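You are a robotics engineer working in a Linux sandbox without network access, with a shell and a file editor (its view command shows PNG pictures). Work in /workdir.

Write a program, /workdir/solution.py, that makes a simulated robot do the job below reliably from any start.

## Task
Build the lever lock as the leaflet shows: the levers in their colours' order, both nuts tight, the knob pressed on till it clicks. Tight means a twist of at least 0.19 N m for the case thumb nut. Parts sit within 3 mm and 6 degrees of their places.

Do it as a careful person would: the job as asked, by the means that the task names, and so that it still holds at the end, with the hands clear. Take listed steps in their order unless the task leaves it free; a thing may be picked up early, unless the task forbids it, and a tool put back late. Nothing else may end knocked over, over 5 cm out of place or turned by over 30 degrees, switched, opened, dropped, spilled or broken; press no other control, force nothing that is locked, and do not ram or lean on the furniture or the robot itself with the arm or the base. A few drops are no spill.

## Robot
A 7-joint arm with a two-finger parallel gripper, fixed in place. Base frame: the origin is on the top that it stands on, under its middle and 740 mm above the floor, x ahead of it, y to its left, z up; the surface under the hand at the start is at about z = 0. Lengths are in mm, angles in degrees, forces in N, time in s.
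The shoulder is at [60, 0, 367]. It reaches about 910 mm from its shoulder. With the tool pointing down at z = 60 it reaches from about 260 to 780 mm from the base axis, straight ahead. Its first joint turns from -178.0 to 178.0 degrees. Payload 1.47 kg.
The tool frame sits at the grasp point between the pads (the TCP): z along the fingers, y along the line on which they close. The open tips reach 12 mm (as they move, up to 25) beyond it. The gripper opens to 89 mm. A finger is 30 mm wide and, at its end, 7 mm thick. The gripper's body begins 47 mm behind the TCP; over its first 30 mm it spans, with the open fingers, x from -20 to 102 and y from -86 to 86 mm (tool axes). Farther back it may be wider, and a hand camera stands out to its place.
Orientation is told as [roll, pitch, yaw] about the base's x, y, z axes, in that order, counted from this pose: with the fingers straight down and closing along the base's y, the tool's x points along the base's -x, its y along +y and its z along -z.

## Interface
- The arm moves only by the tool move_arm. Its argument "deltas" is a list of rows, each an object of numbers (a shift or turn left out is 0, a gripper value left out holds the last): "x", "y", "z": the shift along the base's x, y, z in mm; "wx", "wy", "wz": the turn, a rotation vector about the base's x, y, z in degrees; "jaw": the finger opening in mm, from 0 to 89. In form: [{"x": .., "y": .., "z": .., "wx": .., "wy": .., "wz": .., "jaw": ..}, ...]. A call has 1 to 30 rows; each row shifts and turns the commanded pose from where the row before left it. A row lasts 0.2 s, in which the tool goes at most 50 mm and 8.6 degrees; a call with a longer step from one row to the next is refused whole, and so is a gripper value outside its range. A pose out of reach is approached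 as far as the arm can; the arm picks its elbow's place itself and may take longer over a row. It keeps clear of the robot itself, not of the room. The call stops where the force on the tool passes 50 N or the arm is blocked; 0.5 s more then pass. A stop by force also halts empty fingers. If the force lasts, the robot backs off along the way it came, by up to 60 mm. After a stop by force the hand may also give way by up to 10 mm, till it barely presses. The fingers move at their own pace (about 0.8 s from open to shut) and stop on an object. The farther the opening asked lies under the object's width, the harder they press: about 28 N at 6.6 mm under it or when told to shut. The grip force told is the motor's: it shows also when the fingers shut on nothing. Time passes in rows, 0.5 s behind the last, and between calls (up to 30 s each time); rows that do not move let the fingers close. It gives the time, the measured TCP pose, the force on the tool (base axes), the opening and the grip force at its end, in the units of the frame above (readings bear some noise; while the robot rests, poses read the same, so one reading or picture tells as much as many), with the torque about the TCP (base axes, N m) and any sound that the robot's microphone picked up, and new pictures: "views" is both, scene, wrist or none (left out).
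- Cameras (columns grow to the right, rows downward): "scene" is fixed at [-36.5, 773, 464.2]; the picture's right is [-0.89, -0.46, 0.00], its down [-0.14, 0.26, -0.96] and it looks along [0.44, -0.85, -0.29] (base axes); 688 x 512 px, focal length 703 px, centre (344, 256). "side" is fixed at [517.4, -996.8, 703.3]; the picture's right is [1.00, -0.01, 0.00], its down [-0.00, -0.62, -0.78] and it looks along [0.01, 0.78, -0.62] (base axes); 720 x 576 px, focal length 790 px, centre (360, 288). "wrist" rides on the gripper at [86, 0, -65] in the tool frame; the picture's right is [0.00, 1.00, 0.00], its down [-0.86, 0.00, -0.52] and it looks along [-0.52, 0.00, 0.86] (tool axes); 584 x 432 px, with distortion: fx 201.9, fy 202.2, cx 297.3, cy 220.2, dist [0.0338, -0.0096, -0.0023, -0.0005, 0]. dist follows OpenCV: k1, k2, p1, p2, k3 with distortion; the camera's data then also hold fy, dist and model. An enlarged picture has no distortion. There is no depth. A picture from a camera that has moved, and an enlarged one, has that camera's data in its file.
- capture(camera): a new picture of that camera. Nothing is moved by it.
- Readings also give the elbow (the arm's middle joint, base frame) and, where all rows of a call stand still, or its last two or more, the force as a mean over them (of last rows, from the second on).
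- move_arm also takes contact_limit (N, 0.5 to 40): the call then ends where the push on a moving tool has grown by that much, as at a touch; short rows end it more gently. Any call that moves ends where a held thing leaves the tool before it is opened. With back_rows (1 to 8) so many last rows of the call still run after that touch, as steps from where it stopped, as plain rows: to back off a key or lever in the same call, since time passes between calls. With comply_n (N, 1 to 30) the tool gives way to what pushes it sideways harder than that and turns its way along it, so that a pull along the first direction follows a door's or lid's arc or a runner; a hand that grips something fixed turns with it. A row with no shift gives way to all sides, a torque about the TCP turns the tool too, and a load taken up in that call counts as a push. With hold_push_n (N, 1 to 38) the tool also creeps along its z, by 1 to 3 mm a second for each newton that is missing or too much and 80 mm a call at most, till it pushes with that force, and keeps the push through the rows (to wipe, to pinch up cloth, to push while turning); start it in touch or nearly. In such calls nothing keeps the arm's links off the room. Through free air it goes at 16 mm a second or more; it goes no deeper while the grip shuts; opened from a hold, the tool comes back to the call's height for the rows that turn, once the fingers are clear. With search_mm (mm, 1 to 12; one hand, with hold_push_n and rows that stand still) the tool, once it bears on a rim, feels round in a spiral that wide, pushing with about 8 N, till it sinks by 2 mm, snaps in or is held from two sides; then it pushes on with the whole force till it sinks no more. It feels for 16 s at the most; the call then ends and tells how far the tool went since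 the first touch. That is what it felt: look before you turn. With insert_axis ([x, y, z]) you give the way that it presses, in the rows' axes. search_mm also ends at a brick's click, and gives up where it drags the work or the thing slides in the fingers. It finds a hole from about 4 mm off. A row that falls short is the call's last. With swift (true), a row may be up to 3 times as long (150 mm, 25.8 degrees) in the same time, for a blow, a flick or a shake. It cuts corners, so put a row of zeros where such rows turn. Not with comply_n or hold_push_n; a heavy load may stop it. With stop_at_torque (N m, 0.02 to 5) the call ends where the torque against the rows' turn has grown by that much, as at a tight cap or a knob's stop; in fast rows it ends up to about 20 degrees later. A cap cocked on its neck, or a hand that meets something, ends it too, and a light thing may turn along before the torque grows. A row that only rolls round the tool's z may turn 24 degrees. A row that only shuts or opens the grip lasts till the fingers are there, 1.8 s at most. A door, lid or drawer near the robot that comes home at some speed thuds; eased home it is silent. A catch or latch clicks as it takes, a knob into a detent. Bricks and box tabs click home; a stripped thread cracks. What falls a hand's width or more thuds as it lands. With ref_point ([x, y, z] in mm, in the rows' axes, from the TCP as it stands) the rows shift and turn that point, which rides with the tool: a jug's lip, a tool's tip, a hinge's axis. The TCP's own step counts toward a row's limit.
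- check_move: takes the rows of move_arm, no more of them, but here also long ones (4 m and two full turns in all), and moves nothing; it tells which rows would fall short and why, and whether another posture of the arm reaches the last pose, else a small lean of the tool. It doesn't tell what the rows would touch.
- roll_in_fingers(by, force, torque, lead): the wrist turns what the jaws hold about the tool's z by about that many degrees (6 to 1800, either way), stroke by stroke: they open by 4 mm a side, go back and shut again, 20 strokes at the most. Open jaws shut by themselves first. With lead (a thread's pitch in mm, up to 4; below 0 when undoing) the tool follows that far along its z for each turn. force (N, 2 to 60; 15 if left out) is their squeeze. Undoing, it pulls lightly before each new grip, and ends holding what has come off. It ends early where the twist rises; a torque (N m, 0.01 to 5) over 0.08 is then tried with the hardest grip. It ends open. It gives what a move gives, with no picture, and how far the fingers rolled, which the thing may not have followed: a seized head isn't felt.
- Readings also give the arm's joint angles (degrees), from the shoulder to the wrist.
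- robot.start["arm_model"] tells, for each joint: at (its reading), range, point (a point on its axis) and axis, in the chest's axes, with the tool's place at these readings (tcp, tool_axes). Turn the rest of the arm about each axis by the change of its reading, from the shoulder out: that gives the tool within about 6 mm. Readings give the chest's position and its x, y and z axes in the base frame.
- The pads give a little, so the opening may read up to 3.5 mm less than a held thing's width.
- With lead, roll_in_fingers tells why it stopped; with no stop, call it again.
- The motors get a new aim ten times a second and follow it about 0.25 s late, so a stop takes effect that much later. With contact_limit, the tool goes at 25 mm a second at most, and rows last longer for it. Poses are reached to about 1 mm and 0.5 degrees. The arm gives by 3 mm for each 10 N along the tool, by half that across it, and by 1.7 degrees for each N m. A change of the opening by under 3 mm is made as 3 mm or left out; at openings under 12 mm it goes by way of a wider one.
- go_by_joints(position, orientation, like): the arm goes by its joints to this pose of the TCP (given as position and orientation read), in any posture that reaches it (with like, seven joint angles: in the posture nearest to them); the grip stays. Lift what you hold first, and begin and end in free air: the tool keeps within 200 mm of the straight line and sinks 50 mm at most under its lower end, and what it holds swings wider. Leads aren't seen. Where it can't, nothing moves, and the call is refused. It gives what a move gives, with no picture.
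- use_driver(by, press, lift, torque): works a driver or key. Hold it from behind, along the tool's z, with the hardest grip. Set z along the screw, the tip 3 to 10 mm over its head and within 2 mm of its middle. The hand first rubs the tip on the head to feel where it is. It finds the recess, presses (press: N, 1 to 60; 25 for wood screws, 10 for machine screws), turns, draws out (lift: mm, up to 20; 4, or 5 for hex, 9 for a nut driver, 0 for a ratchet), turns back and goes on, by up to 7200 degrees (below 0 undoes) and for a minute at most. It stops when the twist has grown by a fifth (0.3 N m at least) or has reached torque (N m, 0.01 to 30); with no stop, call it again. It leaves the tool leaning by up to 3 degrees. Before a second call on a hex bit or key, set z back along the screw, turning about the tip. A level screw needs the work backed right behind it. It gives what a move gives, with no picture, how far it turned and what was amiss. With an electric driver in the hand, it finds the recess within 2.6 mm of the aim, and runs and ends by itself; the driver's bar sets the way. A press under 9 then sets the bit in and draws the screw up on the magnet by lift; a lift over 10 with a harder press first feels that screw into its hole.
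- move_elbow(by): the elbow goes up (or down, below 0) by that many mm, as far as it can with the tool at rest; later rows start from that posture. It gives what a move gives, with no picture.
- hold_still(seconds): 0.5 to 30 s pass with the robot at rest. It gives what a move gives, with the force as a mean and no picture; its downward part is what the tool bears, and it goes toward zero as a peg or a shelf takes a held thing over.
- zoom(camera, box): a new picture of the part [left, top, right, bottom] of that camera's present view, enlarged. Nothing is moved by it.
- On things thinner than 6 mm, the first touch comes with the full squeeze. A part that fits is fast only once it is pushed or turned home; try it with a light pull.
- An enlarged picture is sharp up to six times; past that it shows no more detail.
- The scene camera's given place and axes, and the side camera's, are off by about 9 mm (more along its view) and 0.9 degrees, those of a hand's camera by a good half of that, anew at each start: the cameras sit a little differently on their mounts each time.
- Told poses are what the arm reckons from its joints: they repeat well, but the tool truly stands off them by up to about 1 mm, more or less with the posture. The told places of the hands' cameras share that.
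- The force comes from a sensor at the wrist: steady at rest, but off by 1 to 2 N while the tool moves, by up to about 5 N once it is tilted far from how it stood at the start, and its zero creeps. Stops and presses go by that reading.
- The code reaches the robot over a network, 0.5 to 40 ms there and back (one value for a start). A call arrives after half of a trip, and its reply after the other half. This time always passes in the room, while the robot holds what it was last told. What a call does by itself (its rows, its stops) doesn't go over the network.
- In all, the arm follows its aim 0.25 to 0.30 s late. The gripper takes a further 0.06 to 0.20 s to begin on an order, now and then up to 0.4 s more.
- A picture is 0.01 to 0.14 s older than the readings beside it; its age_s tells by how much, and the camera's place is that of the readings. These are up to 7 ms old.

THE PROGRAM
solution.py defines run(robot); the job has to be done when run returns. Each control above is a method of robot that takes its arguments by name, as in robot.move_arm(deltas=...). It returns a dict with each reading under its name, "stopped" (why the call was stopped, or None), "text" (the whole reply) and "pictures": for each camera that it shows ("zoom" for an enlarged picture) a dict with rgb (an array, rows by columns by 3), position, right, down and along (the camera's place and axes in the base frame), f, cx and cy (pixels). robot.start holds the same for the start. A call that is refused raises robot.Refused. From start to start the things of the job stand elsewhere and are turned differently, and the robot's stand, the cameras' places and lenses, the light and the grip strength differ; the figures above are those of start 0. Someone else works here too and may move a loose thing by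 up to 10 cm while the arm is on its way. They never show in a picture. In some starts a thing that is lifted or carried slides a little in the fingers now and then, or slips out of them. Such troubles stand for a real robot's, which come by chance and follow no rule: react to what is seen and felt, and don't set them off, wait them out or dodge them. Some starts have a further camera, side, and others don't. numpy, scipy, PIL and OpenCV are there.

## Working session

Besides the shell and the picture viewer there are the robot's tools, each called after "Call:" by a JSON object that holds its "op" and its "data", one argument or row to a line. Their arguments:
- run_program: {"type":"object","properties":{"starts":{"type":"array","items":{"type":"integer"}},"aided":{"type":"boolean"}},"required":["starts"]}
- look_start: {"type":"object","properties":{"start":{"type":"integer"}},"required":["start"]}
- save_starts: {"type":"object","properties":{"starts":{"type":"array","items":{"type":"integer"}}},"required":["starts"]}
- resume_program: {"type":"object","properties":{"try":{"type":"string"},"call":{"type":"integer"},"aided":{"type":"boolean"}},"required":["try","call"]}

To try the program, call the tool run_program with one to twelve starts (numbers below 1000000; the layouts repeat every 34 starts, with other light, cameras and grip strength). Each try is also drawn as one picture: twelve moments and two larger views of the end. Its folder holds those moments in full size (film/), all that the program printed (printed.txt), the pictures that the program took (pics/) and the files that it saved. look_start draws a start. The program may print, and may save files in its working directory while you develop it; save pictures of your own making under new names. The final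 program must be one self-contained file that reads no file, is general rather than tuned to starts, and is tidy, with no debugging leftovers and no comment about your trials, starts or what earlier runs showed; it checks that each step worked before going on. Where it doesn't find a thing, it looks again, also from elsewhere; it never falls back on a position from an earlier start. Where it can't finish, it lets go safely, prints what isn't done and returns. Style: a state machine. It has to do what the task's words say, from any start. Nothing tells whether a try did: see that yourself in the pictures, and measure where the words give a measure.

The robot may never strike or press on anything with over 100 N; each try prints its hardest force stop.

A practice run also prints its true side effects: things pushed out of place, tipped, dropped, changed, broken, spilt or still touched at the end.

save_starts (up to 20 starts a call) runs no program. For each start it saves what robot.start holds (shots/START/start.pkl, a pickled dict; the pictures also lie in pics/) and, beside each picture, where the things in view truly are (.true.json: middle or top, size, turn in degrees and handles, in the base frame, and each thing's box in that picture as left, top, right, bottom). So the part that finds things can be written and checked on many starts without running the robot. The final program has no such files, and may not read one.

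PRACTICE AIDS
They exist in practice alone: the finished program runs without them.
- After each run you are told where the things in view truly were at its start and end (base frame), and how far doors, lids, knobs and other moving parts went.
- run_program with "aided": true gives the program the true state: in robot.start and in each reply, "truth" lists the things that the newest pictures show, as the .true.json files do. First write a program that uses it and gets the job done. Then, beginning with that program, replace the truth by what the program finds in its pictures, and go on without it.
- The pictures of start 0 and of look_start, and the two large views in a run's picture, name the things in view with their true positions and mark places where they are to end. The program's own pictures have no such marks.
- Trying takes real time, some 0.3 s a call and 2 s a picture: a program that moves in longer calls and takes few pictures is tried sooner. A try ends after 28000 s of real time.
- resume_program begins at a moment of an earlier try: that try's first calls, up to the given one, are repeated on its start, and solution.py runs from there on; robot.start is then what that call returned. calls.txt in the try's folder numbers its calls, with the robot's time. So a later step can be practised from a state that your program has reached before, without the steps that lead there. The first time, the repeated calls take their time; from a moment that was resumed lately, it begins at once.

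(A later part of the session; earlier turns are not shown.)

```bash
cd /workdir && cat src/d_vision.py src/e_arm.py src/f_world.py
```

```text
# ------------------------------------------------------------------------------------------------ vision

Fit = namedtuple("Fit", "pose score seen")     # score: how much of the model's edges the pictures bear out


def camera_pose(picture):
    axes = np.c_[picture["right"], picture["down"], picture["along"]]
    return rigid(Rotation.from_matrix(axes).as_matrix(), picture["position"])


def sample(image, pixels, fill=0):
    pixels = np.float32(pixels)
    return cv2.remap(image, pixels[..., 0], pixels[..., 1], cv2.INTER_LINEAR, borderValue=(fill,) * 4)


def slopes_of(image, blur):
    image = cv2.GaussianBlur(np.float32(image), (0, 0), blur)
    return cv2.Sobel(image, -1, 1, 0, scale=1 / 8), cv2.Sobel(image, -1, 0, 1, scale=1 / 8)


def evened(weight, directions):
    """Weights under which the many points of a long straight edge count for less."""
    angle = np.arctan2(directions[:, 1], directions[:, 0])
    return weight / (np.cos(angle[:, None] - np.arange(12) * np.pi / 12) ** 16
                     @ np.bincount(np.int32(np.round(angle * 12 / np.pi)) % 12, weight, 12) + 0.1 * weight.sum()) ** 0.7


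def direction_bits(normals, rounding):
    """For each edge, the one of eight bits that stands for its direction."""
    return np.uint8(1 << np.int32(heading(normals.T) / 22.5 + 8 + rounding) % 8)


class View:
    """A picture without distortion, its camera's pose, and the boxes that stood in the way."""

    def __init__(self, picture, pose, screens=None):
        self.rgb, self.pose, self.screens = picture["rgb"], pose, screens
        self.f, self.centre = picture["f"], np.array([picture["cx"], picture["cy"]]) - 0.5
        self.size = np.array(self.rgb.shape[1::-1])
        self.claimed = np.zeros(self.rgb.shape[:2], np.uint8)      # the edges that known bodies account for, by direction

    @property
    def eye(self):
        return self.pose[:3, 3]

    def project(self, points):
        p = undo(self.pose, points)
        return p[..., :2] / np.maximum(p[..., 2:], 1.0) * self.f + self.centre

    def shows(self, pixels, margin=2):
        return ((pixels > margin) & (pixels < self.size - 1 - margin)).all(-1)

    def scale(self, point):
        """Pixels per mm at a point."""
        return self.f / max(undo(self.pose, point)[2], 1.0)

    def spread(self, image, plane, size):
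        """An image of this view as it falls on a plane, on a grid of whole x and y."""
        lens = np.array([[self.f, 0, self.centre[0]], [0, self.f, self.centre[1]], [0, 0, 1]])
        return cv2.warpPerspective(image, lens @ (inverse(self.pose) @ plane)[:3, [1, 0, 3]], tuple(size[::-1]),
                                   flags=cv2.INTER_LINEAR | cv2.WARP_INVERSE_MAP)

    @lru_cache(8)
    def slopes(self):
        return slopes_of(self.rgb, 0.8)

    @cached_property
    def unscreened(self):
        """A mask of the pixels that the fingers and the robot's stand leave free."""
        mask = np.ones(self.rgb.shape[:2], np.uint8)
        for pixels in map(self.project, self.screens.fillings()):
            if self.shows(pixels, -9999).any():
                cv2.fillConvexPoly(mask, cv2.convexHull(np.int32(pixels[self.shows(pixels, -9999)])), 0)
        return cv2.erode(mask, np.ones((5, 5)), borderValue=0)

    def contour(self, body, others=(), most=None):
        """The visible edge points of a body, with their weights, their pixels and the edges' normals there."""
        points, along, weight = body.shape.contour(undo(body.pose, self.eye), most)
        points = apply(body.pose, points)
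        pixels = self.project(points)
        keep = self.shows(pixels)
        for other in (*others, self.screens):
            if other is not None and keep.any():
                keep[keep] = ~other.hide(points[keep], self.eye)
        points, pixels = points[keep], pixels[keep]
        along = self.project(points + 0.1 * along[keep] @ body.pose[:3, :3].T) - pixels
        return points, weight[keep], pixels, unit(along) @ [[0, 1], [-1, 0]]

    def claim(self, bodies):
        """Marks the edges of these bodies, so that they do not pass for those of another."""
        for body in bodies:
            points, _, pixels, normals = self.contour(body)
            if len(points):
                reach = int(np.clip(self.scale(points.mean(0)) + 0.5, 2, 12))
                around = lattice(*[range(-reach, reach + 1)] * 2)
                x, y = np.clip(np.int32(pixels + 0.5) + around[norm(around) < reach + 0.5, None], 0, self.size - 1).T
                np.bitwise_or.at(self.claimed, (y, x), (direction_bits(normals, 0) | direction_bits(normals, 1))[:, None])

    def is_claimed(self, pixels, normals):
        return self.claimed[tuple(np.int32(pixels + 0.5).T[::-1])] & direction_bits(normals, 0.5) > 0

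    def edges_across(self, pixels, normals, reach, count=4):
        """The offsets and strengths (0 to 1) of the best edges on a line across each point."""
        offsets = np.arange(-reach - 1, reach + 2)
        line = pixels[:, None] + offsets[:, None] * normals[:, None]
        gx, gy = (sample(slope, line) for slope in self.slopes())
        nx, ny = normals[:, 0, None, None], normals[:, 1, None, None]
        across, along = norm(gx * nx + gy * ny), norm(gy * nx - gx * ny)
        left, mid, right = across[:, :-2], across[:, 1:-1], across[:, 2:]
        strongest = cv2.dilate(across, np.ones((1, 7)))[:, 1:-1]
        peak = (mid > left) & (mid >= right) & (mid > 0.5 * strongest)
        strength = np.maximum(mid - 1.5 * along[:, 1:-1] - 0.8, 0) * peak
        offset = offsets[1:-1] + 0.5 * (right - left) / np.maximum(2 * mid - left - right, 1e-6) * peak
        best = np.argsort(-strength, 1)[:, :count]
        strength = np.take_along_axis(strength, best, 1)
        return np.take_along_axis(offset, best, 1), strength / (strength + 5)

    def motion(self, points, normals):
        """How far each edge point moves across its edge, in pixels, as it shifts by 1 mm along x, y and z."""
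        p = undo(self.pose, points)
        local = np.c_[normals, -np.sum(normals * p[:, :2], 1) / p[:, 2]] * (self.f / p[:, 2:])
        return local @ self.pose[:3, :3].T


def refine(body, views, others=(), spread=(3, 3, 3, 5, 5, 5), frame=np.eye(4), reach=3.0, slack=0.15, most=900):
    """Fits a body's pose to the edges in the views.

    spread is how far the pose may be off, along and about the axes of frame; reach is how far from the
    model an edge is sought, and slack how far the views may disagree, both in mm.
    """
    shape, pose = body
    axes = np.kron(np.eye(2), frame[:3, :3])
    prior = axes @ np.diag(1 / np.square(spread)) @ axes.T
    score = seen = 0.0
    rounds = np.geomspace(reach, min(reach, 4 * slack), 4 if reach > 1.5 else 2)
    for wide, narrow in zip(rounds, np.r_[rounds[1:], 2 * slack]):
        pivot = apply(pose, shape.middle)
        rows = []
        for view in views:
            points, weight, pixels, normals = view.contour(Body(shape, pose), others, most)
            if len(points) < 8:
                continue
            motion = view.motion(points, normals)
            scale = norm(motion)[:, None]
            offset, strength = view.edges_across(pixels, normals, int(np.clip(wide * np.median(scale), 3, 45)))
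            slope = np.c_[motion, np.radians(np.cross(points - pivot, motion))] / scale
            even = evened(weight, normals)
            rows.append(np.c_[slope, offset / scale, strength, weight, np.maximum(slack, 0.7 / scale),
                              even * weight.sum() / even.sum(), view.is_claimed(pixels, normals)])
        if not rows:
            return Fit(pose, 0.0, 0.0)
        slope, offset, strength, weight, blur, even, claimed = np.split(np.vstack(rows), (6, 10, 14, 15, 16, 17), 1)
        weight = weight[:, 0]
        back = step_between(pose, body.pose, shape.middle)
        step = np.zeros(6)
        for width in np.geomspace(wide / 2, narrow / 2, 6):
            width = np.maximum(width, blur)
            belief = strength * np.exp(-0.5 * np.square((offset - (slope @ step)[:, None]) / width))
            share = belief / (belief.sum(1, keepdims=True) + 0.15)
            worth = weight * min(0.3, 40 * len(rows) / weight.sum()) / np.square(width[:, 0])
            step = np.linalg.solve(slope.T @ (slope * (worth * share.sum(1))[:, None]) + prior,
                                   slope.T @ (worth * (share * offset).sum(1)) + prior @ back)
        pose = nudged(pose, step, pivot)
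        match = strength * np.exp(-0.5 * np.square((offset - (slope @ step)[:, None]) / (1.5 * blur)))
        match = np.where(claimed, np.minimum(match, 0.3), match)
        score, seen = match.max(1) @ even[:, 0] / weight.sum(), weight.sum()
    return Fit(pose, score, seen)


# ----------------------------------------------------------------------------------------------- the arm

SHOULDER = np.array([60.0, 0.0, 367.0])
STAND_FRONT, STAND_SIDES, STAND_TOP = 138, (-135, 217), 102     # the plate that bears the arm and overhangs the table
STAND = Boxes([(np.eye(4), (-200, STAND_FRONT, *STAND_SIDES, 67, STAND_TOP))])
DOWN = turn(y=180)
CAMERA = rigid(np.array([[0, 1, 0], [-0.8562, 0, -0.5167], [-0.5167, 0, 0.8562]]).T, (86, 0, -65))
WIDE_OPEN = 89
PAD = 15.5          # half the width of a finger's pad
PICK_SPARE, RELEASE_SPARE = 5, 2    # the least by which the fingers stand wider than a part
ROW_KEYS = ("x", "y", "z", "wx", "wy", "wz")


def tip_reach(opening):
    """How far the finger tips stand beyond the TCP."""
    return np.sqrt(55 ** 2 - (opening / 2 - 9) ** 2) - 29.7


def finger_boxes(opening):
    tip, gap = tip_reach(opening), opening / 2
    links = ((PAD, 7, 0, 41), (8, 13.5, 8, 41), (14, 16, 38, 55), (6, min(45, 86 - gap), 55, 100))
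    return [(-x, x, side * gap, side * (gap + y), tip - low, tip - high)
            for x, y, low, high in links for side in (1, -1)]


def hand_boxes(opening):
    body = [(-37, 37, -52, 52, -150, -45), (72, 106, -13, 13, -92, -55), (35, 90, -10, 10, -130, -80),
            (-55, -33, -25, 25, -118, -82), (-45, 45, -45, 45, -330, -150)]
    return Boxes((np.eye(4), limits) for limits in finger_boxes(opening) + body)


@lru_cache(None)
def hand_points(opening):
    """Points on the hand, dense at the finger ends; the rest is taken a little larger than it is."""
    boxes = hand_boxes(opening)
    points = []
    for number, (pose, half) in enumerate(zip(boxes.poses, boxes.half)):
        step, spare = (2.0, 0) if number < 4 else (7, 1) if number < 8 else (16, 5)
        grid = lattice(*(span(-h, h, step) for h in half + spare))
        points.append(apply(pose, grid[(np.abs(grid) > half + spare - 1e-6).any(1)]))
    points = np.vstack(points)
    sparse = (points[:, 2] > tip_reach(opening) - 12) | (np.arange(len(points)) % 3 == 0) | (points[:, 2] < -20)
    return np.float32(points[sparse])


@lru_cache(4)
def mitten_points(opening):
    """Points on the hand with the fingers anywhere up to this opening."""
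    return np.unique(np.vstack([hand_points(round(between)) for between in span(0, opening, 30)]), axis=0)


@lru_cache(None)
def jaw_points(width):
    """Points on the hand as it stands around a thing of this width, and across the gap between the tips."""
    gap = lattice(span(-PAD, PAD, 3), span(-width / 2, width / 2, 3), (tip_reach(width),))
    return np.vstack([hand_points(width + PICK_SPARE), gap])


@lru_cache(None)
def hand_hull(opening):
    return hand_points(opening)[ConvexHull(hand_points(opening)).vertices]


def withdrawn(tool, distance):
    """A tool pose drawn back the steepest way that keeps the pads in their planes."""
    return shift(*distance * unit(EZ - tool[2, 1] * tool[:3, 1])) @ tool


def polar(pose):
    """A tool pose as the arm sees it: azimuth, radius, height, roll of the last joint, and lean."""
    azimuth = heading(pose[:3, 3] - SHOULDER)
    seen = turn(z=-azimuth) @ pose
    lean = aligning(-EZ, seen[:3, 2])
    roll = -heading((inverse(lean) @ seen)[:3, 0])
    return np.r_[azimuth, norm((pose[:3, 3] - SHOULDER)[:2]), pose[2, 3], roll, rotation_vector(lean)[:2]]


def from_polar(azimuth, radius, height, roll, lean_x=0.0, lean_y=0.0):
    return (shift(SHOULDER[0]) @ turn(z=azimuth) @ shift(radius, 0, height) @ turn(lean_x, lean_y)
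            @ turn(z=180 - roll) @ DOWN)


class Chain:
    """The arm's joints, solved for many tool poses at once with the elbow up."""

    def __init__(self, start):
        model, chest = start["arm_model"], np.array(start["chest position"])
        self.at, self.points, self.axes = np.array(model["at"]), model["point"] + chest, unit(model["axis"])
        self.low, self.high = np.transpose(model["range"]) + [[4, 4, 4, 39, 65, 55, 20], [-4, -4, -4, -3, -65, -6, -20]]
        self.tool = rigid(Rotation.from_matrix(np.transpose(model["tool_axes"])).as_matrix(), model["tcp"] + chest)
        self.kit = None

    def forward(self, joints):
        """The tool's poses, how they change with each joint, and where the joints are."""
        pose, points, axes = np.tile(np.eye(4), (len(joints), 1, 1)), [], []
        for angle, point, axis in zip(np.radians(joints - self.at).T, self.points, self.axes):
            points.append(pose[:, :3, :3] @ point + pose[:, :3, 3])
            axes.append(pose[:, :3, :3] @ axis)
            link = np.tile(np.eye(4), (len(joints), 1, 1))
            link[:, :3, :3] = Rotation.from_rotvec(angle[:, None] * axis).as_matrix()
            link[:, :3, 3] = point - link[:, :3, :3] @ point
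            pose = pose @ link
        pose, points, axes = pose @ self.tool, np.stack(points, 1), np.stack(axes, 1)
        return pose, np.concatenate([np.cross(axes, pose[:, None, :3, 3] - points), 200 * axes], 2), points

    def solve(self, poses):
        """Joint angles for each pose, and whether they reach it."""
        poses = np.asarray(poses)
        azimuth = heading((poses[:, :3, 3] - SHOULDER).T)
        joints = np.tile([0.0, 15, 0, 80, 0, 65, 0], (len(poses), 1))
        joints[:, 0], joints[:, 6] = azimuth, wrapped(azimuth - heading((poses[:, :3, 0] - poses[:, :3, 2] * (
            poses[:, 2:3, 0] / np.minimum(poses[:, 2:3, 2] - 1, -0.1))).T))
        for _ in range(24):
            now, slopes, places = self.forward(joints)
            twist = Rotation.from_matrix(poses[:, :3, :3] @ now[:, :3, :3].transpose(0, 2, 1)).as_rotvec()
            error = np.c_[poses[:, :3, 3] - now[:, :3, 3], 200 * twist]
            slopes[:, 2] = 0
            step = np.linalg.solve(slopes @ slopes.transpose(0, 2, 1) + 150 * np.eye(7), slopes @ error[..., None])
            step = np.degrees(step[..., 0])
            joints = np.clip(joints + step * 25 / np.maximum(np.abs(step).max(1, keepdims=True), 25),
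                             self.low, self.high)
        return joints, (norm(error) < 1.5) & self.under_shelf(places)

    def under_shelf(self, places):
        """Whether the forearm and the wrist keep off the shelf."""
        if self.kit is None:
            return True
        limb = undo(self.kit, np.vstack([np.linspace(places[:, 3], places[:, 5], 8), places[None, :, 6]]))
        return (norm(np.maximum((SHELF_FRONT, SHELF_BOTTOM) - limb[..., 1:], 0)) > 85).all(0)


class Arm:
    """Moves the tool, works the fingers and takes pictures with the hand's camera."""

    def __init__(self, robot):
        self.robot, self.reading, self.chain = robot, robot.start, Chain(robot.start)
        self.lens = robot.start["pictures"]["wrist"]
        self.mount = np.eye(4)      # how far the camera truly sits off its told place
        self.aim = self.tool        # the commanded pose, from which the rows count
        self.clicked = False        # whether a click has been heard

    @property
    def tool(self):
        lean = Rotation.from_euler("xyz", self.reading["orientation"], degrees=True).as_matrix()
        return rigid(lean, self.reading["position"]) @ DOWN

    @property
    def opening(self):
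        return self.reading["width"]

    @property
    def force(self):
        return np.array(self.reading["ft_force"])

    @property
    def twist(self):
        """The torque against a turn to the right, as seen from above."""
        return self.reading["wrist_torque"][2]

    def order(self, rows, **options):
        self.reading = self.robot.move_arm(deltas=rows, **options)
        self.clicked |= any(sound in str(self.reading.get("heard")) for sound in ("snap", "click"))

    def rows(self, poses, stride, swing=8.0):
        rows, last = [], self.aim
        for pose in poses:
            step = step_between(last, pose)
            count = max(1, int(np.ceil(max(norm(step[:3]) / stride, norm(step[3:]) / swing))))
            rows += [step / count] * count
            last = pose
        return rows

    def can_follow(self, poses):
        """Asks the robot whether it could lead the tool through these poses from its present posture."""
        rows = [dict(zip(ROW_KEYS, map(float, row))) for row in self.rows(poses, 999, 999)]
        return "every row is in reach" in self.robot.check_move(deltas=rows)["text"]

    def move(self, *poses, stride=48.0, swing=8.0, jaw=None, rest=1, **options):
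        """Leads the tool through the poses; tells whether it got there without a stop."""
        rows = self.rows(poses, stride, swing) + [np.zeros(6)] * rest
        for first in range(0, len(rows), 30):
            deltas = [dict(zip(ROW_KEYS, map(float, row))) for row in rows[first:first + 30]]
            if jaw is not None:
                deltas[0]["jaw"] = float(np.clip(jaw, 0, WIDE_OPEN))
            self.order(deltas, **options)
            for row in rows[first:first + 30]:
                self.aim = nudged(self.aim, row)
            if self.reading["stopped"] or norm(step_between(self.aim, self.tool)) > 5:
                self.aim = self.tool
                return False
        miss = step_between(self.aim, self.tool)
        if rest and "hold_push_n" not in options:
            self.aim = nudged(self.aim, miss * np.clip(norm(miss[:3]) - 0.3, 0.15, 0.7))
        return True

    def roll(self, angle, swing=23.0, **options):
        """Turns the tool to the right about its own axis."""
        legs = np.linspace(0, angle, 2 + int(abs(angle) / 100))[1:]
        return self.move(*(self.aim @ turn(z=leg) for leg in legs), swing=swing, **options)

    def settle(self, pose):
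        """Goes to a pose nearby, as exactly as the motors' steps allow."""
        for _ in range(3):
            self.move(pose, stride=3, swing=2)
            if norm((pose - self.tool)[:2, 3]) < 0.35:
                return

    def grip(self, opening):
        self.order([{"jaw": float(np.clip(opening, 0, WIDE_OPEN))}])

    def raise_elbow(self, slack=0.1):
        """Brings the arm into the posture that the plans assume, with the tool at rest."""
        if abs(np.sin(np.radians(self.reading["joint angles"][1:3])).prod()) > slack:
            self.reading = self.robot.move_elbow(by=250)

    @property
    def flipped(self):
        """Whether the shoulder or the wrist has turned over, which costs the arm much of its reach."""
        _, shoulder, upper_arm, _, forearm, wrist, _ = self.reading["joint angles"]
        return (abs(upper_arm) > 100 and shoulder < 0) or (abs(forearm) > 100 and wrist < 0)

    def go_by_joints(self, pose):
        """Goes to a pose in the posture that the plans assume."""
        angles = Rotation.from_matrix((pose @ DOWN)[:3, :3]).as_euler("xyz", degrees=True)
        self.reading = self.robot.go_by_joints(position=pose[:3, 3].tolist(), orientation=angles.tolist(),
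                                               like=self.chain.solve([pose])[0][0].tolist())
        self.aim = self.tool

    def zoom(self, points, margin=8.0):
        """An enlarged view of these points, with a margin in mm around them."""
        seen = undo(self.tool @ CAMERA @ self.mount, np.atleast_2d(points))
        depth = np.maximum(seen[:, 2:], 20)
        flat = np.vstack([(seen[:, :2] + side) / depth for side in (-margin, margin)])
        square = np.minimum(np.square(norm(flat)), 2.5)[:, None]
        bend = 1 + self.lens["dist"][0] * square + self.lens["dist"][1] * square ** 2
        size = np.array(self.lens["rgb"].shape[1::-1])
        pixels = np.clip(flat * bend * self.lens["f"] + (self.lens["cx"], self.lens["cy"]), 0, size)
        half = size * max((np.ptp(pixels, axis=0) / size).max(), 1 / 6) / 2
        middle = np.clip((pixels.min(0) + pixels.max(0)) / 2, half, size - half)
        box = [int(round(v)) for v in np.r_[middle - half, middle + half]]
        picture = self.robot.zoom(camera="wrist", box=box)["pictures"]["zoom"]
        told = camera_pose(picture)
        told[:3, 3] = (told[:3, 3] + apply(self.tool, CAMERA[:3, 3])) / 2
        fingers = Boxes((self.tool, box) for box in finger_boxes(self.opening))
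        return View(picture, told @ self.mount, fingers + STAND)


# --------------------------------------------------------------------------------------------- obstacles

ROOMS = np.array([-1, 0, 0.5, 1, 2, 3.5, 6, 10])     # the steps in which room to the side is told


def ground(kit, x, y, inset=0):
    """The height of the table, the mat or the leaflet at these places."""
    u, v = (row[0] * x + row[1] * y + row[3] for row in np.float32(inverse(kit)[:2]))
    mat = (u > MAT[0] + inset) & (u < MAT[1] - inset) & (v > MAT[2] + inset) & (v < MAT[3] - inset)
    leaflet = (v - LEAFLET_FOOT - 3 * inset) / np.float32(np.tan(np.radians(LEAFLET_LEAN)))
    return np.maximum(leaflet, np.float32(kit[2, 3]) + mat * np.float32(MAT_TOP))


class Terrain:
    """A height map of all that stands around a place."""

    def __init__(self, kit, bodies, centre, reach=250, cell=0.5):
        self.low, self.cell, self.size = np.float32(centre[:2]) - reach, cell, int(2 * reach / cell)
        x, y = np.ix_(*(low + (np.arange(self.size, dtype=np.float32) + 0.5) * cell for low in self.low))
        heights = np.zeros((self.size, self.size), np.float32)
        for body in bodies:
            if norm(body.middle[:2] - centre[:2]) < 1.5 * reach + body.shape.radius:
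                points = apply(body.pose, body.shape.fine_skin if cell < 1.5 else body.shape.skin)
                np.maximum.at(heights, self.cells(points), np.float32(points[:, 2]))
        heights = cv2.morphologyEx(heights, cv2.MORPH_CLOSE, np.ones((3, 3)))
        heights[(x < STAND_FRONT + 1) & (y > STAND_SIDES[0] - 3) & (y < STAND_SIDES[1] + 3)] = STAND_TOP + 1
        heights[np.hypot(x - SHOULDER[0], y) < 72] = 600
        if kit is not None:
            heights = np.maximum(heights, ground(kit, x, y))
        heights[[0, -1]] = heights[:, [0, -1]] = 0
        self.heights = heights

    @cached_property
    def widened(self):
        heights = np.int16(np.minimum(self.heights, 3000) * 10)
        discs = (cv2.getStructuringElement(cv2.MORPH_ELLIPSE, (2 * round(room / self.cell) + 1,) * 2)
                 for room in ROOMS[1:])
        maps = np.stack([cv2.dilate(heights, disc) for disc in discs], -1)
        maps[[0, -1]] = maps[:, [0, -1]] = 0
        return maps

    def cells(self, points):
        cells = np.clip(((points[..., :2] - self.low) / self.cell).astype(np.int32), 0, self.size - 1)
        return cells[..., 0], cells[..., 1]

    def lifts(self, poses, points):
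        """How far the points must rise at each pose to be clear, for each step of room to the side."""
        poses = np.float32(poses)
        placed = np.float32(points) @ poses[:, :3, :3].transpose(0, 2, 1) + poses[:, None, :3, 3]
        return (self.widened[self.cells(placed)] - np.int16(placed[..., 2:] * 10)).max(1) / 10

    def room(self, poses, points, above=0.3):
        """How much room to the side the points have at each pose; below zero where they would touch."""
        return ROOMS[(self.lifts(poses, points) <= -above).sum(1)]
```

```bash
cd /workdir && cat src/g_find.py
```

```text
# ----------------------------------------------------------------------------------------- finding things

BINS = 8                    # edge directions told apart in the coarse search
SURE, LIKELY = 0.5, 0.4     # the scores from which a part counts as seen: from afar, and from close by
FAINT = 0.25                # the score under which a fit means nothing
SHAKES = np.kron(np.diag([4, 4, 5, 14, 14, 20]), [[1], [-1]])      # steps that may lead out of a poor fit
ANY_WAY_UP = tuple((turn(z=137.5 * n) @ turn(y=np.degrees(np.arccos(z))))[:3, 2]
                   for n, z in enumerate(np.linspace(1, -1, 120)))


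class Relief:
    """The evidence for level edges at any height over a patch of the table, fused from several viewpoints."""
    CELL, LAYER, BORDER = 1.5, 3.0, 70

    def __init__(self, stations, low, high, frame):
        self.frame, self.low = frame, np.array(low, float) - self.BORDER * self.CELL
        self.size = ((np.array(high) - low) / self.CELL).astype(int) + 2 * self.BORDER
        self.grounds = [self.ground(views) for views in stations]
        self.layers = {}

    def ground(self, views):
        """A station's edges as they fall on the table, by direction, and where it saw the table."""
        half = self.CELL / 2
        plane = self.frame @ shift(*self.low - half / 2) @ np.diag([half, half, 1, 1])
        maps, seen = np.zeros((BINS, *self.size), np.float32), np.zeros(self.size, np.float32)
        for view in views:
            free = cv2.erode(view.spread(view.unscreened, plane, 2 * self.size), np.ones((3, 3)))
            y, x, width, height = (np.array(cv2.boundingRect(free)) + 1) // 2
            if min(width, height) < 8:
                continue
            fine = np.s_[2 * x:2 * (x + height - 1), 2 * y:2 * (y + width - 1)]
            coarse = np.s_[x:x + height - 1, y:y + width - 1]
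            rgb, claimed = (view.spread(image, plane @ shift(2 * x, 2 * y), free[fine].shape)
                            for image in (cv2.GaussianBlur(view.rgb, (0, 0), 0.6), np.sign(view.claimed)))
            gy, gx = slopes_of(rgb, 0.5)
            new = free[fine] * (1 - claimed)
            xx, xy, yy = (np.einsum("ijk,ijk->ij", a, b) * new for a, b in ((gx, gx), (gx, gy), (gy, gy)))
            for number, angle in enumerate(np.arange(BINS) * np.pi / BINS):
                c, s = float(np.cos(angle)), float(np.sin(angle))
                across = np.abs(c * c * xx + 2 * c * s * xy + s * s * yy)
                strength = np.maximum(np.sqrt(across) - 1.2 * np.sqrt(np.abs(xx + yy - across)) - 1, 0)
                strength = cv2.dilate(strength / (strength + 10), np.ones((3, 3)))
                strength = cv2.GaussianBlur(strength, (0, 0), 1.2)[::2, ::2]
                maps[number][coarse] = np.maximum(maps[number][coarse], strength)
            seen[coarse] = np.maximum(seen[coarse], free[fine][::2, ::2])
        maps = [m - 0.7 * cv2.blur(m, (9, 9)) for m in maps]
        return undo(self.frame, views[0].eye), [np.uint8(100 * m + 100.5) for m in maps + [seen]]

    def layer(self, number):
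        if number not in self.layers:
            total = np.full((BINS + 1, *self.size), -100 * len(self.grounds), np.int16)
            for eye, maps in self.grounds:
                scale = eye[2] / (eye[2] - number * self.LAYER)
                x, y = (eye[:2] - self.low) / self.CELL * (1 - scale)
                total += [cv2.warpAffine(m, np.array([[scale, 0, y], [0, scale, x]]), m.shape[::-1], borderValue=100,
                                         flags=cv2.INTER_LINEAR | cv2.WARP_INVERSE_MAP) for m in maps]
            shares = np.float32(150 / np.maximum(total[BINS], min(150, 100 * len(self.grounds))))
            self.layers[number] = np.int8(total[:BINS] * shares)
        return self.layers[number]

    def matches(self, shape, up, levels):
        """How well a shape's outline from above matches at each spot as it rests one way up; and in which pose."""
        width, height = self.size - 2 * self.BORDER
        best, poses = np.zeros((width, height), np.int32), []
        pose = aligning(up + 1e-4 * EY, EZ) @ shift(*-shape.middle)
        pose = shift(z=-apply(pose, shape.hull)[:, 2].min()) @ pose
        points, along, weight = shape.contour(undo(pose, 2000 * EZ))
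        weight = evened(weight, along @ pose[:3, :3].T)
        chosen = np.searchsorted(np.cumsum(weight), (np.arange(64) + 0.5) / 64 * weight.sum())
        points, along = apply(pose, points[chosen]), along[chosen] @ pose[:3, :3].T
        for yaw in span(0, 360, min(30, np.degrees(3.5 / norm(points[:, :2]).max())))[:-1]:
            cells = np.int32(np.round(apply(turn(z=yaw), points)[:, :2] / self.CELL)) + self.BORDER
            bins = np.int32(np.round((heading(along.T) + yaw + 90) / 180 * BINS)) % BINS
            for level in levels:
                layers = np.int32(np.round((points[:, 2] + level) / self.LAYER))
                score = np.zeros((width, height), np.int16)
                for (x, y), number, direction in zip(np.clip(cells, 0, 2 * self.BORDER), layers, bins):
                    score += self.layer(number)[direction, x:x + width, y:y + height]
                np.maximum(best, (np.int32(score) << 14) + len(poses), out=best)
                poses.append(shift(z=level) @ turn(z=yaw) @ pose)
        return best, poses

    def search(self, shape, ups, levels, count, rivals=3):
        """For each of the spots where a shape matches best, its best poses with different ways up."""
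        maps, poses = zip(*(self.matches(shape, up, levels) for up in ups))
        maps, radius = np.array(maps), int(max(0.4 * shape.radius, 9) / self.CELL)
        for _ in range(count):
            peak = np.unravel_index(maps.argmax(), maps.shape)[1:]
            corner = np.maximum(np.array(peak) - radius, 0)
            near = maps[:, corner[0]:peak[0] + radius + 1, corner[1]:peak[1] + radius + 1]
            found = []
            for way in np.argsort(-near.max((1, 2)))[:rivals]:
                cell = corner + np.unravel_index(near[way].argmax(), near[way].shape)
                place = self.low + (cell + self.BORDER) * self.CELL
                found.append(self.frame @ shift(*place) @ poses[way][near[way].max() % (1 << 14)])
            near[:] = 0
            yield found


def showing(stations, body):
    """Of each station, the fewest views that show all that it saw of a body."""
    views = []
    for station in stations:
        shown = np.array([view.shows(view.project(body.hull)) for view in station])
        for _ in range(2):
            best = shown.sum(1).argmax()
            if shown[best].mean() > 0.1:
                views.append(station[best])
                shown &= ~shown[best]
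    return views


def at_rest(body):
    """The pose in which a body comes to lie if it is let go on a level top."""
    up = body.pose[:3, :3] @ body.shape.settled(body.pose[2, :3])
    pose = nudged(body.pose, np.r_[0, 0, 0, rotation_vector(aligning(up, EZ))], body.middle)
    return shift(z=body.hull[:, 2].min() - apply(pose, body.shape.hull)[:, 2].min()) @ pose


def strongest(fits):
    """The fit that the pictures bear out best; of two equal scores, the one from more edges counts for more."""
    return max(fits, key=lambda fit: fit.score * np.sqrt(fit.seen))


def flaw(body, others, terrain, kit):
    """By how many mm a body fails to lie as a thing can: it is sunk, afloat, wedged into another or off balance."""
    skin = apply(body.pose, body.shape.skin)
    sunk = (ground(kit, skin[:, 0], skin[:, 1], 2) - skin[:, 2]).max()
    gaps = skin[:, 2] - terrain.widened[terrain.cells(skin)][:, 3] / 10
    feet = cv2.convexHull(np.float32(skin[gaps < max(gaps.min(), 0) + 3, :2]))
    overhang = -cv2.pointPolygonTest(feet, apply(body.pose, body.shape.balance)[:2].tolist(), True)
    return max(sunk - 1, gaps.min() - 1, 60 * max(map(body.overlap, others)) - 1, 0.5 * overhang - 2, 0)


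def best_fit(kind, guesses, views, others, kit, slack):
    """The best fit of a part near any of the guesses or their look-alikes; it favours one that lies flat."""
    terrain = Terrain(kit, others, apply(guesses[0], kind.shape.middle), kind.shape.radius + 45, 1.5)

    def fitted(pose, reach, spread=(3, 3, 3, 10, 10, 10)):
        fit = refine(Body(kind.shape, pose), views, others, spread, reach=reach, slack=slack, most=450)
        doubt = flaw(Body(kind.shape, fit.pose), others, terrain, kit) / (50 * slack)
        return fit._replace(score=fit.score * np.exp(-doubt))

    fit = strongest([fitted(guess, 3.0) for guess in guesses])
    for step in SHAKES:
        if 0.2 < fit.score < SURE:
            fit = strongest([fit, fitted(nudged(fit.pose, step, apply(fit.pose, kind.shape.middle)), 5.0)])
    fit = strongest([fit] + [fitted(fit.pose @ like, 2.0) for like in kind.likes])
    up = min(kind.rests, key=lambda up: angle_between(up, fit.pose[2, :3]))
    if np.abs(up).max() < 1 or angle_between(up, fit.pose[2, :3]) > 8:
        return fit
    upright = rotation_vector(aligning(fit.pose[:3, :3] @ up, EZ))
    flat = nudged(fit.pose, np.r_[0, 0, 0, upright], apply(fit.pose, kind.shape.middle))
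    foot = apply(flat, kind.shape.hull)[:, 2].min() - kit[2, 3]
    level = min((0, MAT_TOP, *(home[2, 3] for home in kind.homes)), key=lambda level: abs(level - foot))
    if abs(level - foot) > 4:
        return fit
    flat = fitted(shift(z=level - foot) @ flat, 2.5, (3, 3, 0.3, 0.15, 0.15, 10))
    return flat if flat.score > fit.score - 0.04 else fit


def sight_parts(parts, stations, fixed, kit, area, rigour):
    """The fits of these parts' kinds that the views offer.

    With rigour 0 the parts are taken to lie on the table or the mat, with 1 also on other things, with 2 in any way.
    """
    sightings, sure = [], []
    views = [view for station in stations for view in station]

    def note(kind, fit):
        sightings.append((kind, fit))
        body = Body(kind.shape, fit.pose)
        if fit.score > SURE + 0.05 and not any(body.clashes(other) for other in fixed + sure):
            sure.append(body)
            for view in views:
                view.claim([body])

    def missing(kind):
        return wanted[kind] - sum(body.shape is kind.shape for body in sure)

    for view in views:
        view.claim([Body(BARE_MAT, kit), *fixed])
    wanted = Counter(part.kind for part in parts)
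    for kind in wanted:
        known = [part.pose for part in parts if part.kind is kind and part.pose is not None]
        for pose in [kit @ home for home in kind.homes] + known:
            body = Body(kind.shape, pose)
            fit = refine(body, showing(stations, body), fixed, (1, 1, 0.3, 0.2, 0.2, 3), reach=2, slack=0.3, most=450)
            note(kind, fit._replace(score=1.2 * fit.score))
    relief = Relief(stations, *area, kit)
    for kind in filter(missing, wanted):
        levels = (0, MAT_TOP, *{home[2, 3] for home in kind.homes}) + (rigour > 0) * (22, FLOOR, 42, 52, WALL_TOP + 4)
        spots = relief.search(kind.shape, ANY_WAY_UP if rigour > 1 else kind.rests, levels, 50, 3 + rigour)
        free = ([pose for pose in poses if max(map(Body(kind.shape, pose).overlap, fixed + sure)) < 0.03 + 0.1 * rigour]
                for poses in spots)
        for number, poses in enumerate(islice(filter(None, free), 10 + 5 * rigour)):
            if missing(kind) > 0 or number < 2:
                note(kind, best_fit(kind, poses, showing(stations, Body(kind.shape, poses[0])), fixed + sure, kit, 0.3))
    return [(kind, fit) for kind, fit in sightings if fit.score > FAINT]


def colours_on(pose, stretch, views):
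    """The colours along a stretch of a lever's upper face, from each view that shows all of it."""
    spots = apply(pose, lattice(span(*stretch, 0.5), span(-6, 6, 0.5), (3 * (pose[2, 2] > 0),)))
    return [np.float32(sample(view.rgb, view.project(spots)[None])[0]) for view in views
            if view.shows(view.project(spots)).all() and not view.screens.hide(spots, view.eye).any()]


def face_up(pose, views):
    """Whether a lever lies with its number and its paint upward; its back is plain brass."""
    contrasts = [np.percentile(norm(colours - np.median(colours, 0)), 90) / (norm(np.median(colours, 0)) + 20)
                 for colours in colours_on(pose, (49.5, 57.5), views)]
    return np.mean(contrasts or 1) > 0.2


def paint_misses(pose, views):
    """How far the colour at a lever's round end is off each of the paints."""
    colour = np.median(np.vstack(colours_on(pose, (8, 19), views) + [np.ones(3)]), axis=0) + 1
    return {f"{name} lever": norm(colour / colour.sum() - paint) for name, paint in PAINTS.items()}


def sort_levers(levers, stations):
    """Deals the poses found for levers out among the levers by their colours."""
    poses, costs = [lever.pose for lever in levers if lever.pose is not None], []
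    for pose in poses:
        views = showing(stations, Body(LEVER.shape, pose))
        misses, trust = paint_misses(pose, views), 1 if face_up(pose, views) else 0.1
        costs.append([trust * misses[lever.name] ** 2 for lever in levers])
    for lever in levers:
        lever.pose = None
    for found, number in zip(*linear_sum_assignment(np.reshape(costs, (len(poses), len(levers))))):
        levers[number].pose = poses[found]


def fit_in_hand(guess, view, others, tool, play):
    """Fits a held part: where it is expected, or else where it may have slid to between the pads."""
    def fitted(poses, spread, reach):
        return [refine(Body(guess.shape, pose), [view], others, spread, tool, reach) for pose in poses]

    fit, = fitted([guess.pose], (0.4, 0.5, 0.3, 1, 1, play), 1.4)
    slid = strongest(fitted([guess.pose, raised(guess.pose, -4)], (2, 0.5, 2, 1, 6, 1.5 * play), 3))
    if max(fit.score, slid.score) < LIKELY:
        pads = tool @ shift(z=15)
        poses = [raised(pads @ turn(0, swing, spin) @ inverse(pads) @ guess.pose, -fall)
                 for swing, spin, fall in lattice(range(-45, 46, 15), (-20, 0, 20), (0, 7, 14))]
        slid = strongest([slid] + fitted(poses, (4, 2, 4, 3, 10, 10), 5))
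    return slid if slid.score > fit.score + 0.06 else fit


def fit_in_seat(seated, views, others):
    """Fits a part that has been let go at its seat: there, or else held up above it."""
    fit = refine(seated, views, others, (0.6, 0.6, 0.3, 0.5, 0.5, 3), reach=1.5)
    high = [refine(Body(seated.shape, shift(z=height) @ seated.pose), views, others, (1, 1, 2, 5, 5, 4), reach=3)
            for height in (0, 3, 6, 10)]
    high = max([fit] + [f for f in high if f.pose[2, 3] > seated.pose[2, 3] - 0.8], key=lambda fit: fit.score)
    return high if high.score > fit.score + 0.06 else fit


def fit_case(kit, views, others):
    """Fits the case very near the pose that it is known to have."""
    return refine(Body(CASE, kit), views, others, (0.5, 0.5, 0.25, 0.03, 0.03, 0.08), reach=1.4, most=4000)


def pushed_case(kit, stations, others):
    """The kit's new pose if the views show clearly that it has been pushed, else None."""
    def fitted(guess):
        views = showing(stations, Body(CASE, guess))
        rough = refine(Body(CASE, guess), views, others, (4, 4, 0.25, 0.03, 0.03, 1.5), reach=6, most=2000)
        return fit_case(rough.pose, views, others)

    old, guesses = fit_case(kit, showing(stations, Body(CASE, kit)), others), [kit]
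    if old.seen < 600:
        return None
    if old.score < FAINT:
        guesses = [kit @ shift(*by) for by in lattice((-8, 0, 8), (-8, 0, 8))]
        guesses += [pose for pose, in Relief(stations, (-100, -120), (140, 120), kit).search(CASE, UP, (MAT_TOP,), 5)]
    new = strongest(map(fitted, guesses))
    return new.pose if new.score > max(old.score + 0.06, 0.18) and new.seen > 600 else None


def calibrated(eyes, cases):
    """The camera's true mount and the kit's pose, from the case's poses as seen from the told camera poses."""
    corners = lattice((-75, 100), (-58, 58), (45,))
    seen = [undo(eye, apply(case, corners)) for eye, case in zip(eyes, cases)]
    first = shift(*cases[0][:2, 3]) @ turn(z=heading(cases[0][:3, 0]))

    def poses(x):
        return shift(*x[:3]) @ turn(*x[3:6]), first @ shift(*x[6:9]) @ turn(*x[9:])

    def misses(x):
        mount, kit = poses(x)
        rows = [(apply(eye @ mount, points) - apply(kit, corners)).ravel() / 0.5 for eye, points in zip(eyes, seen)]
        return np.r_[np.concatenate(rows), x / (8, 8, 8, 1, 1, 1, 99, 99, 0.3, 0.03, 0.03, 99)]

    result = least_squares(misses, np.zeros(12), loss="soft_l1")
    return *poses(result.x), 0.5 * np.median(np.abs(result.fun))
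```

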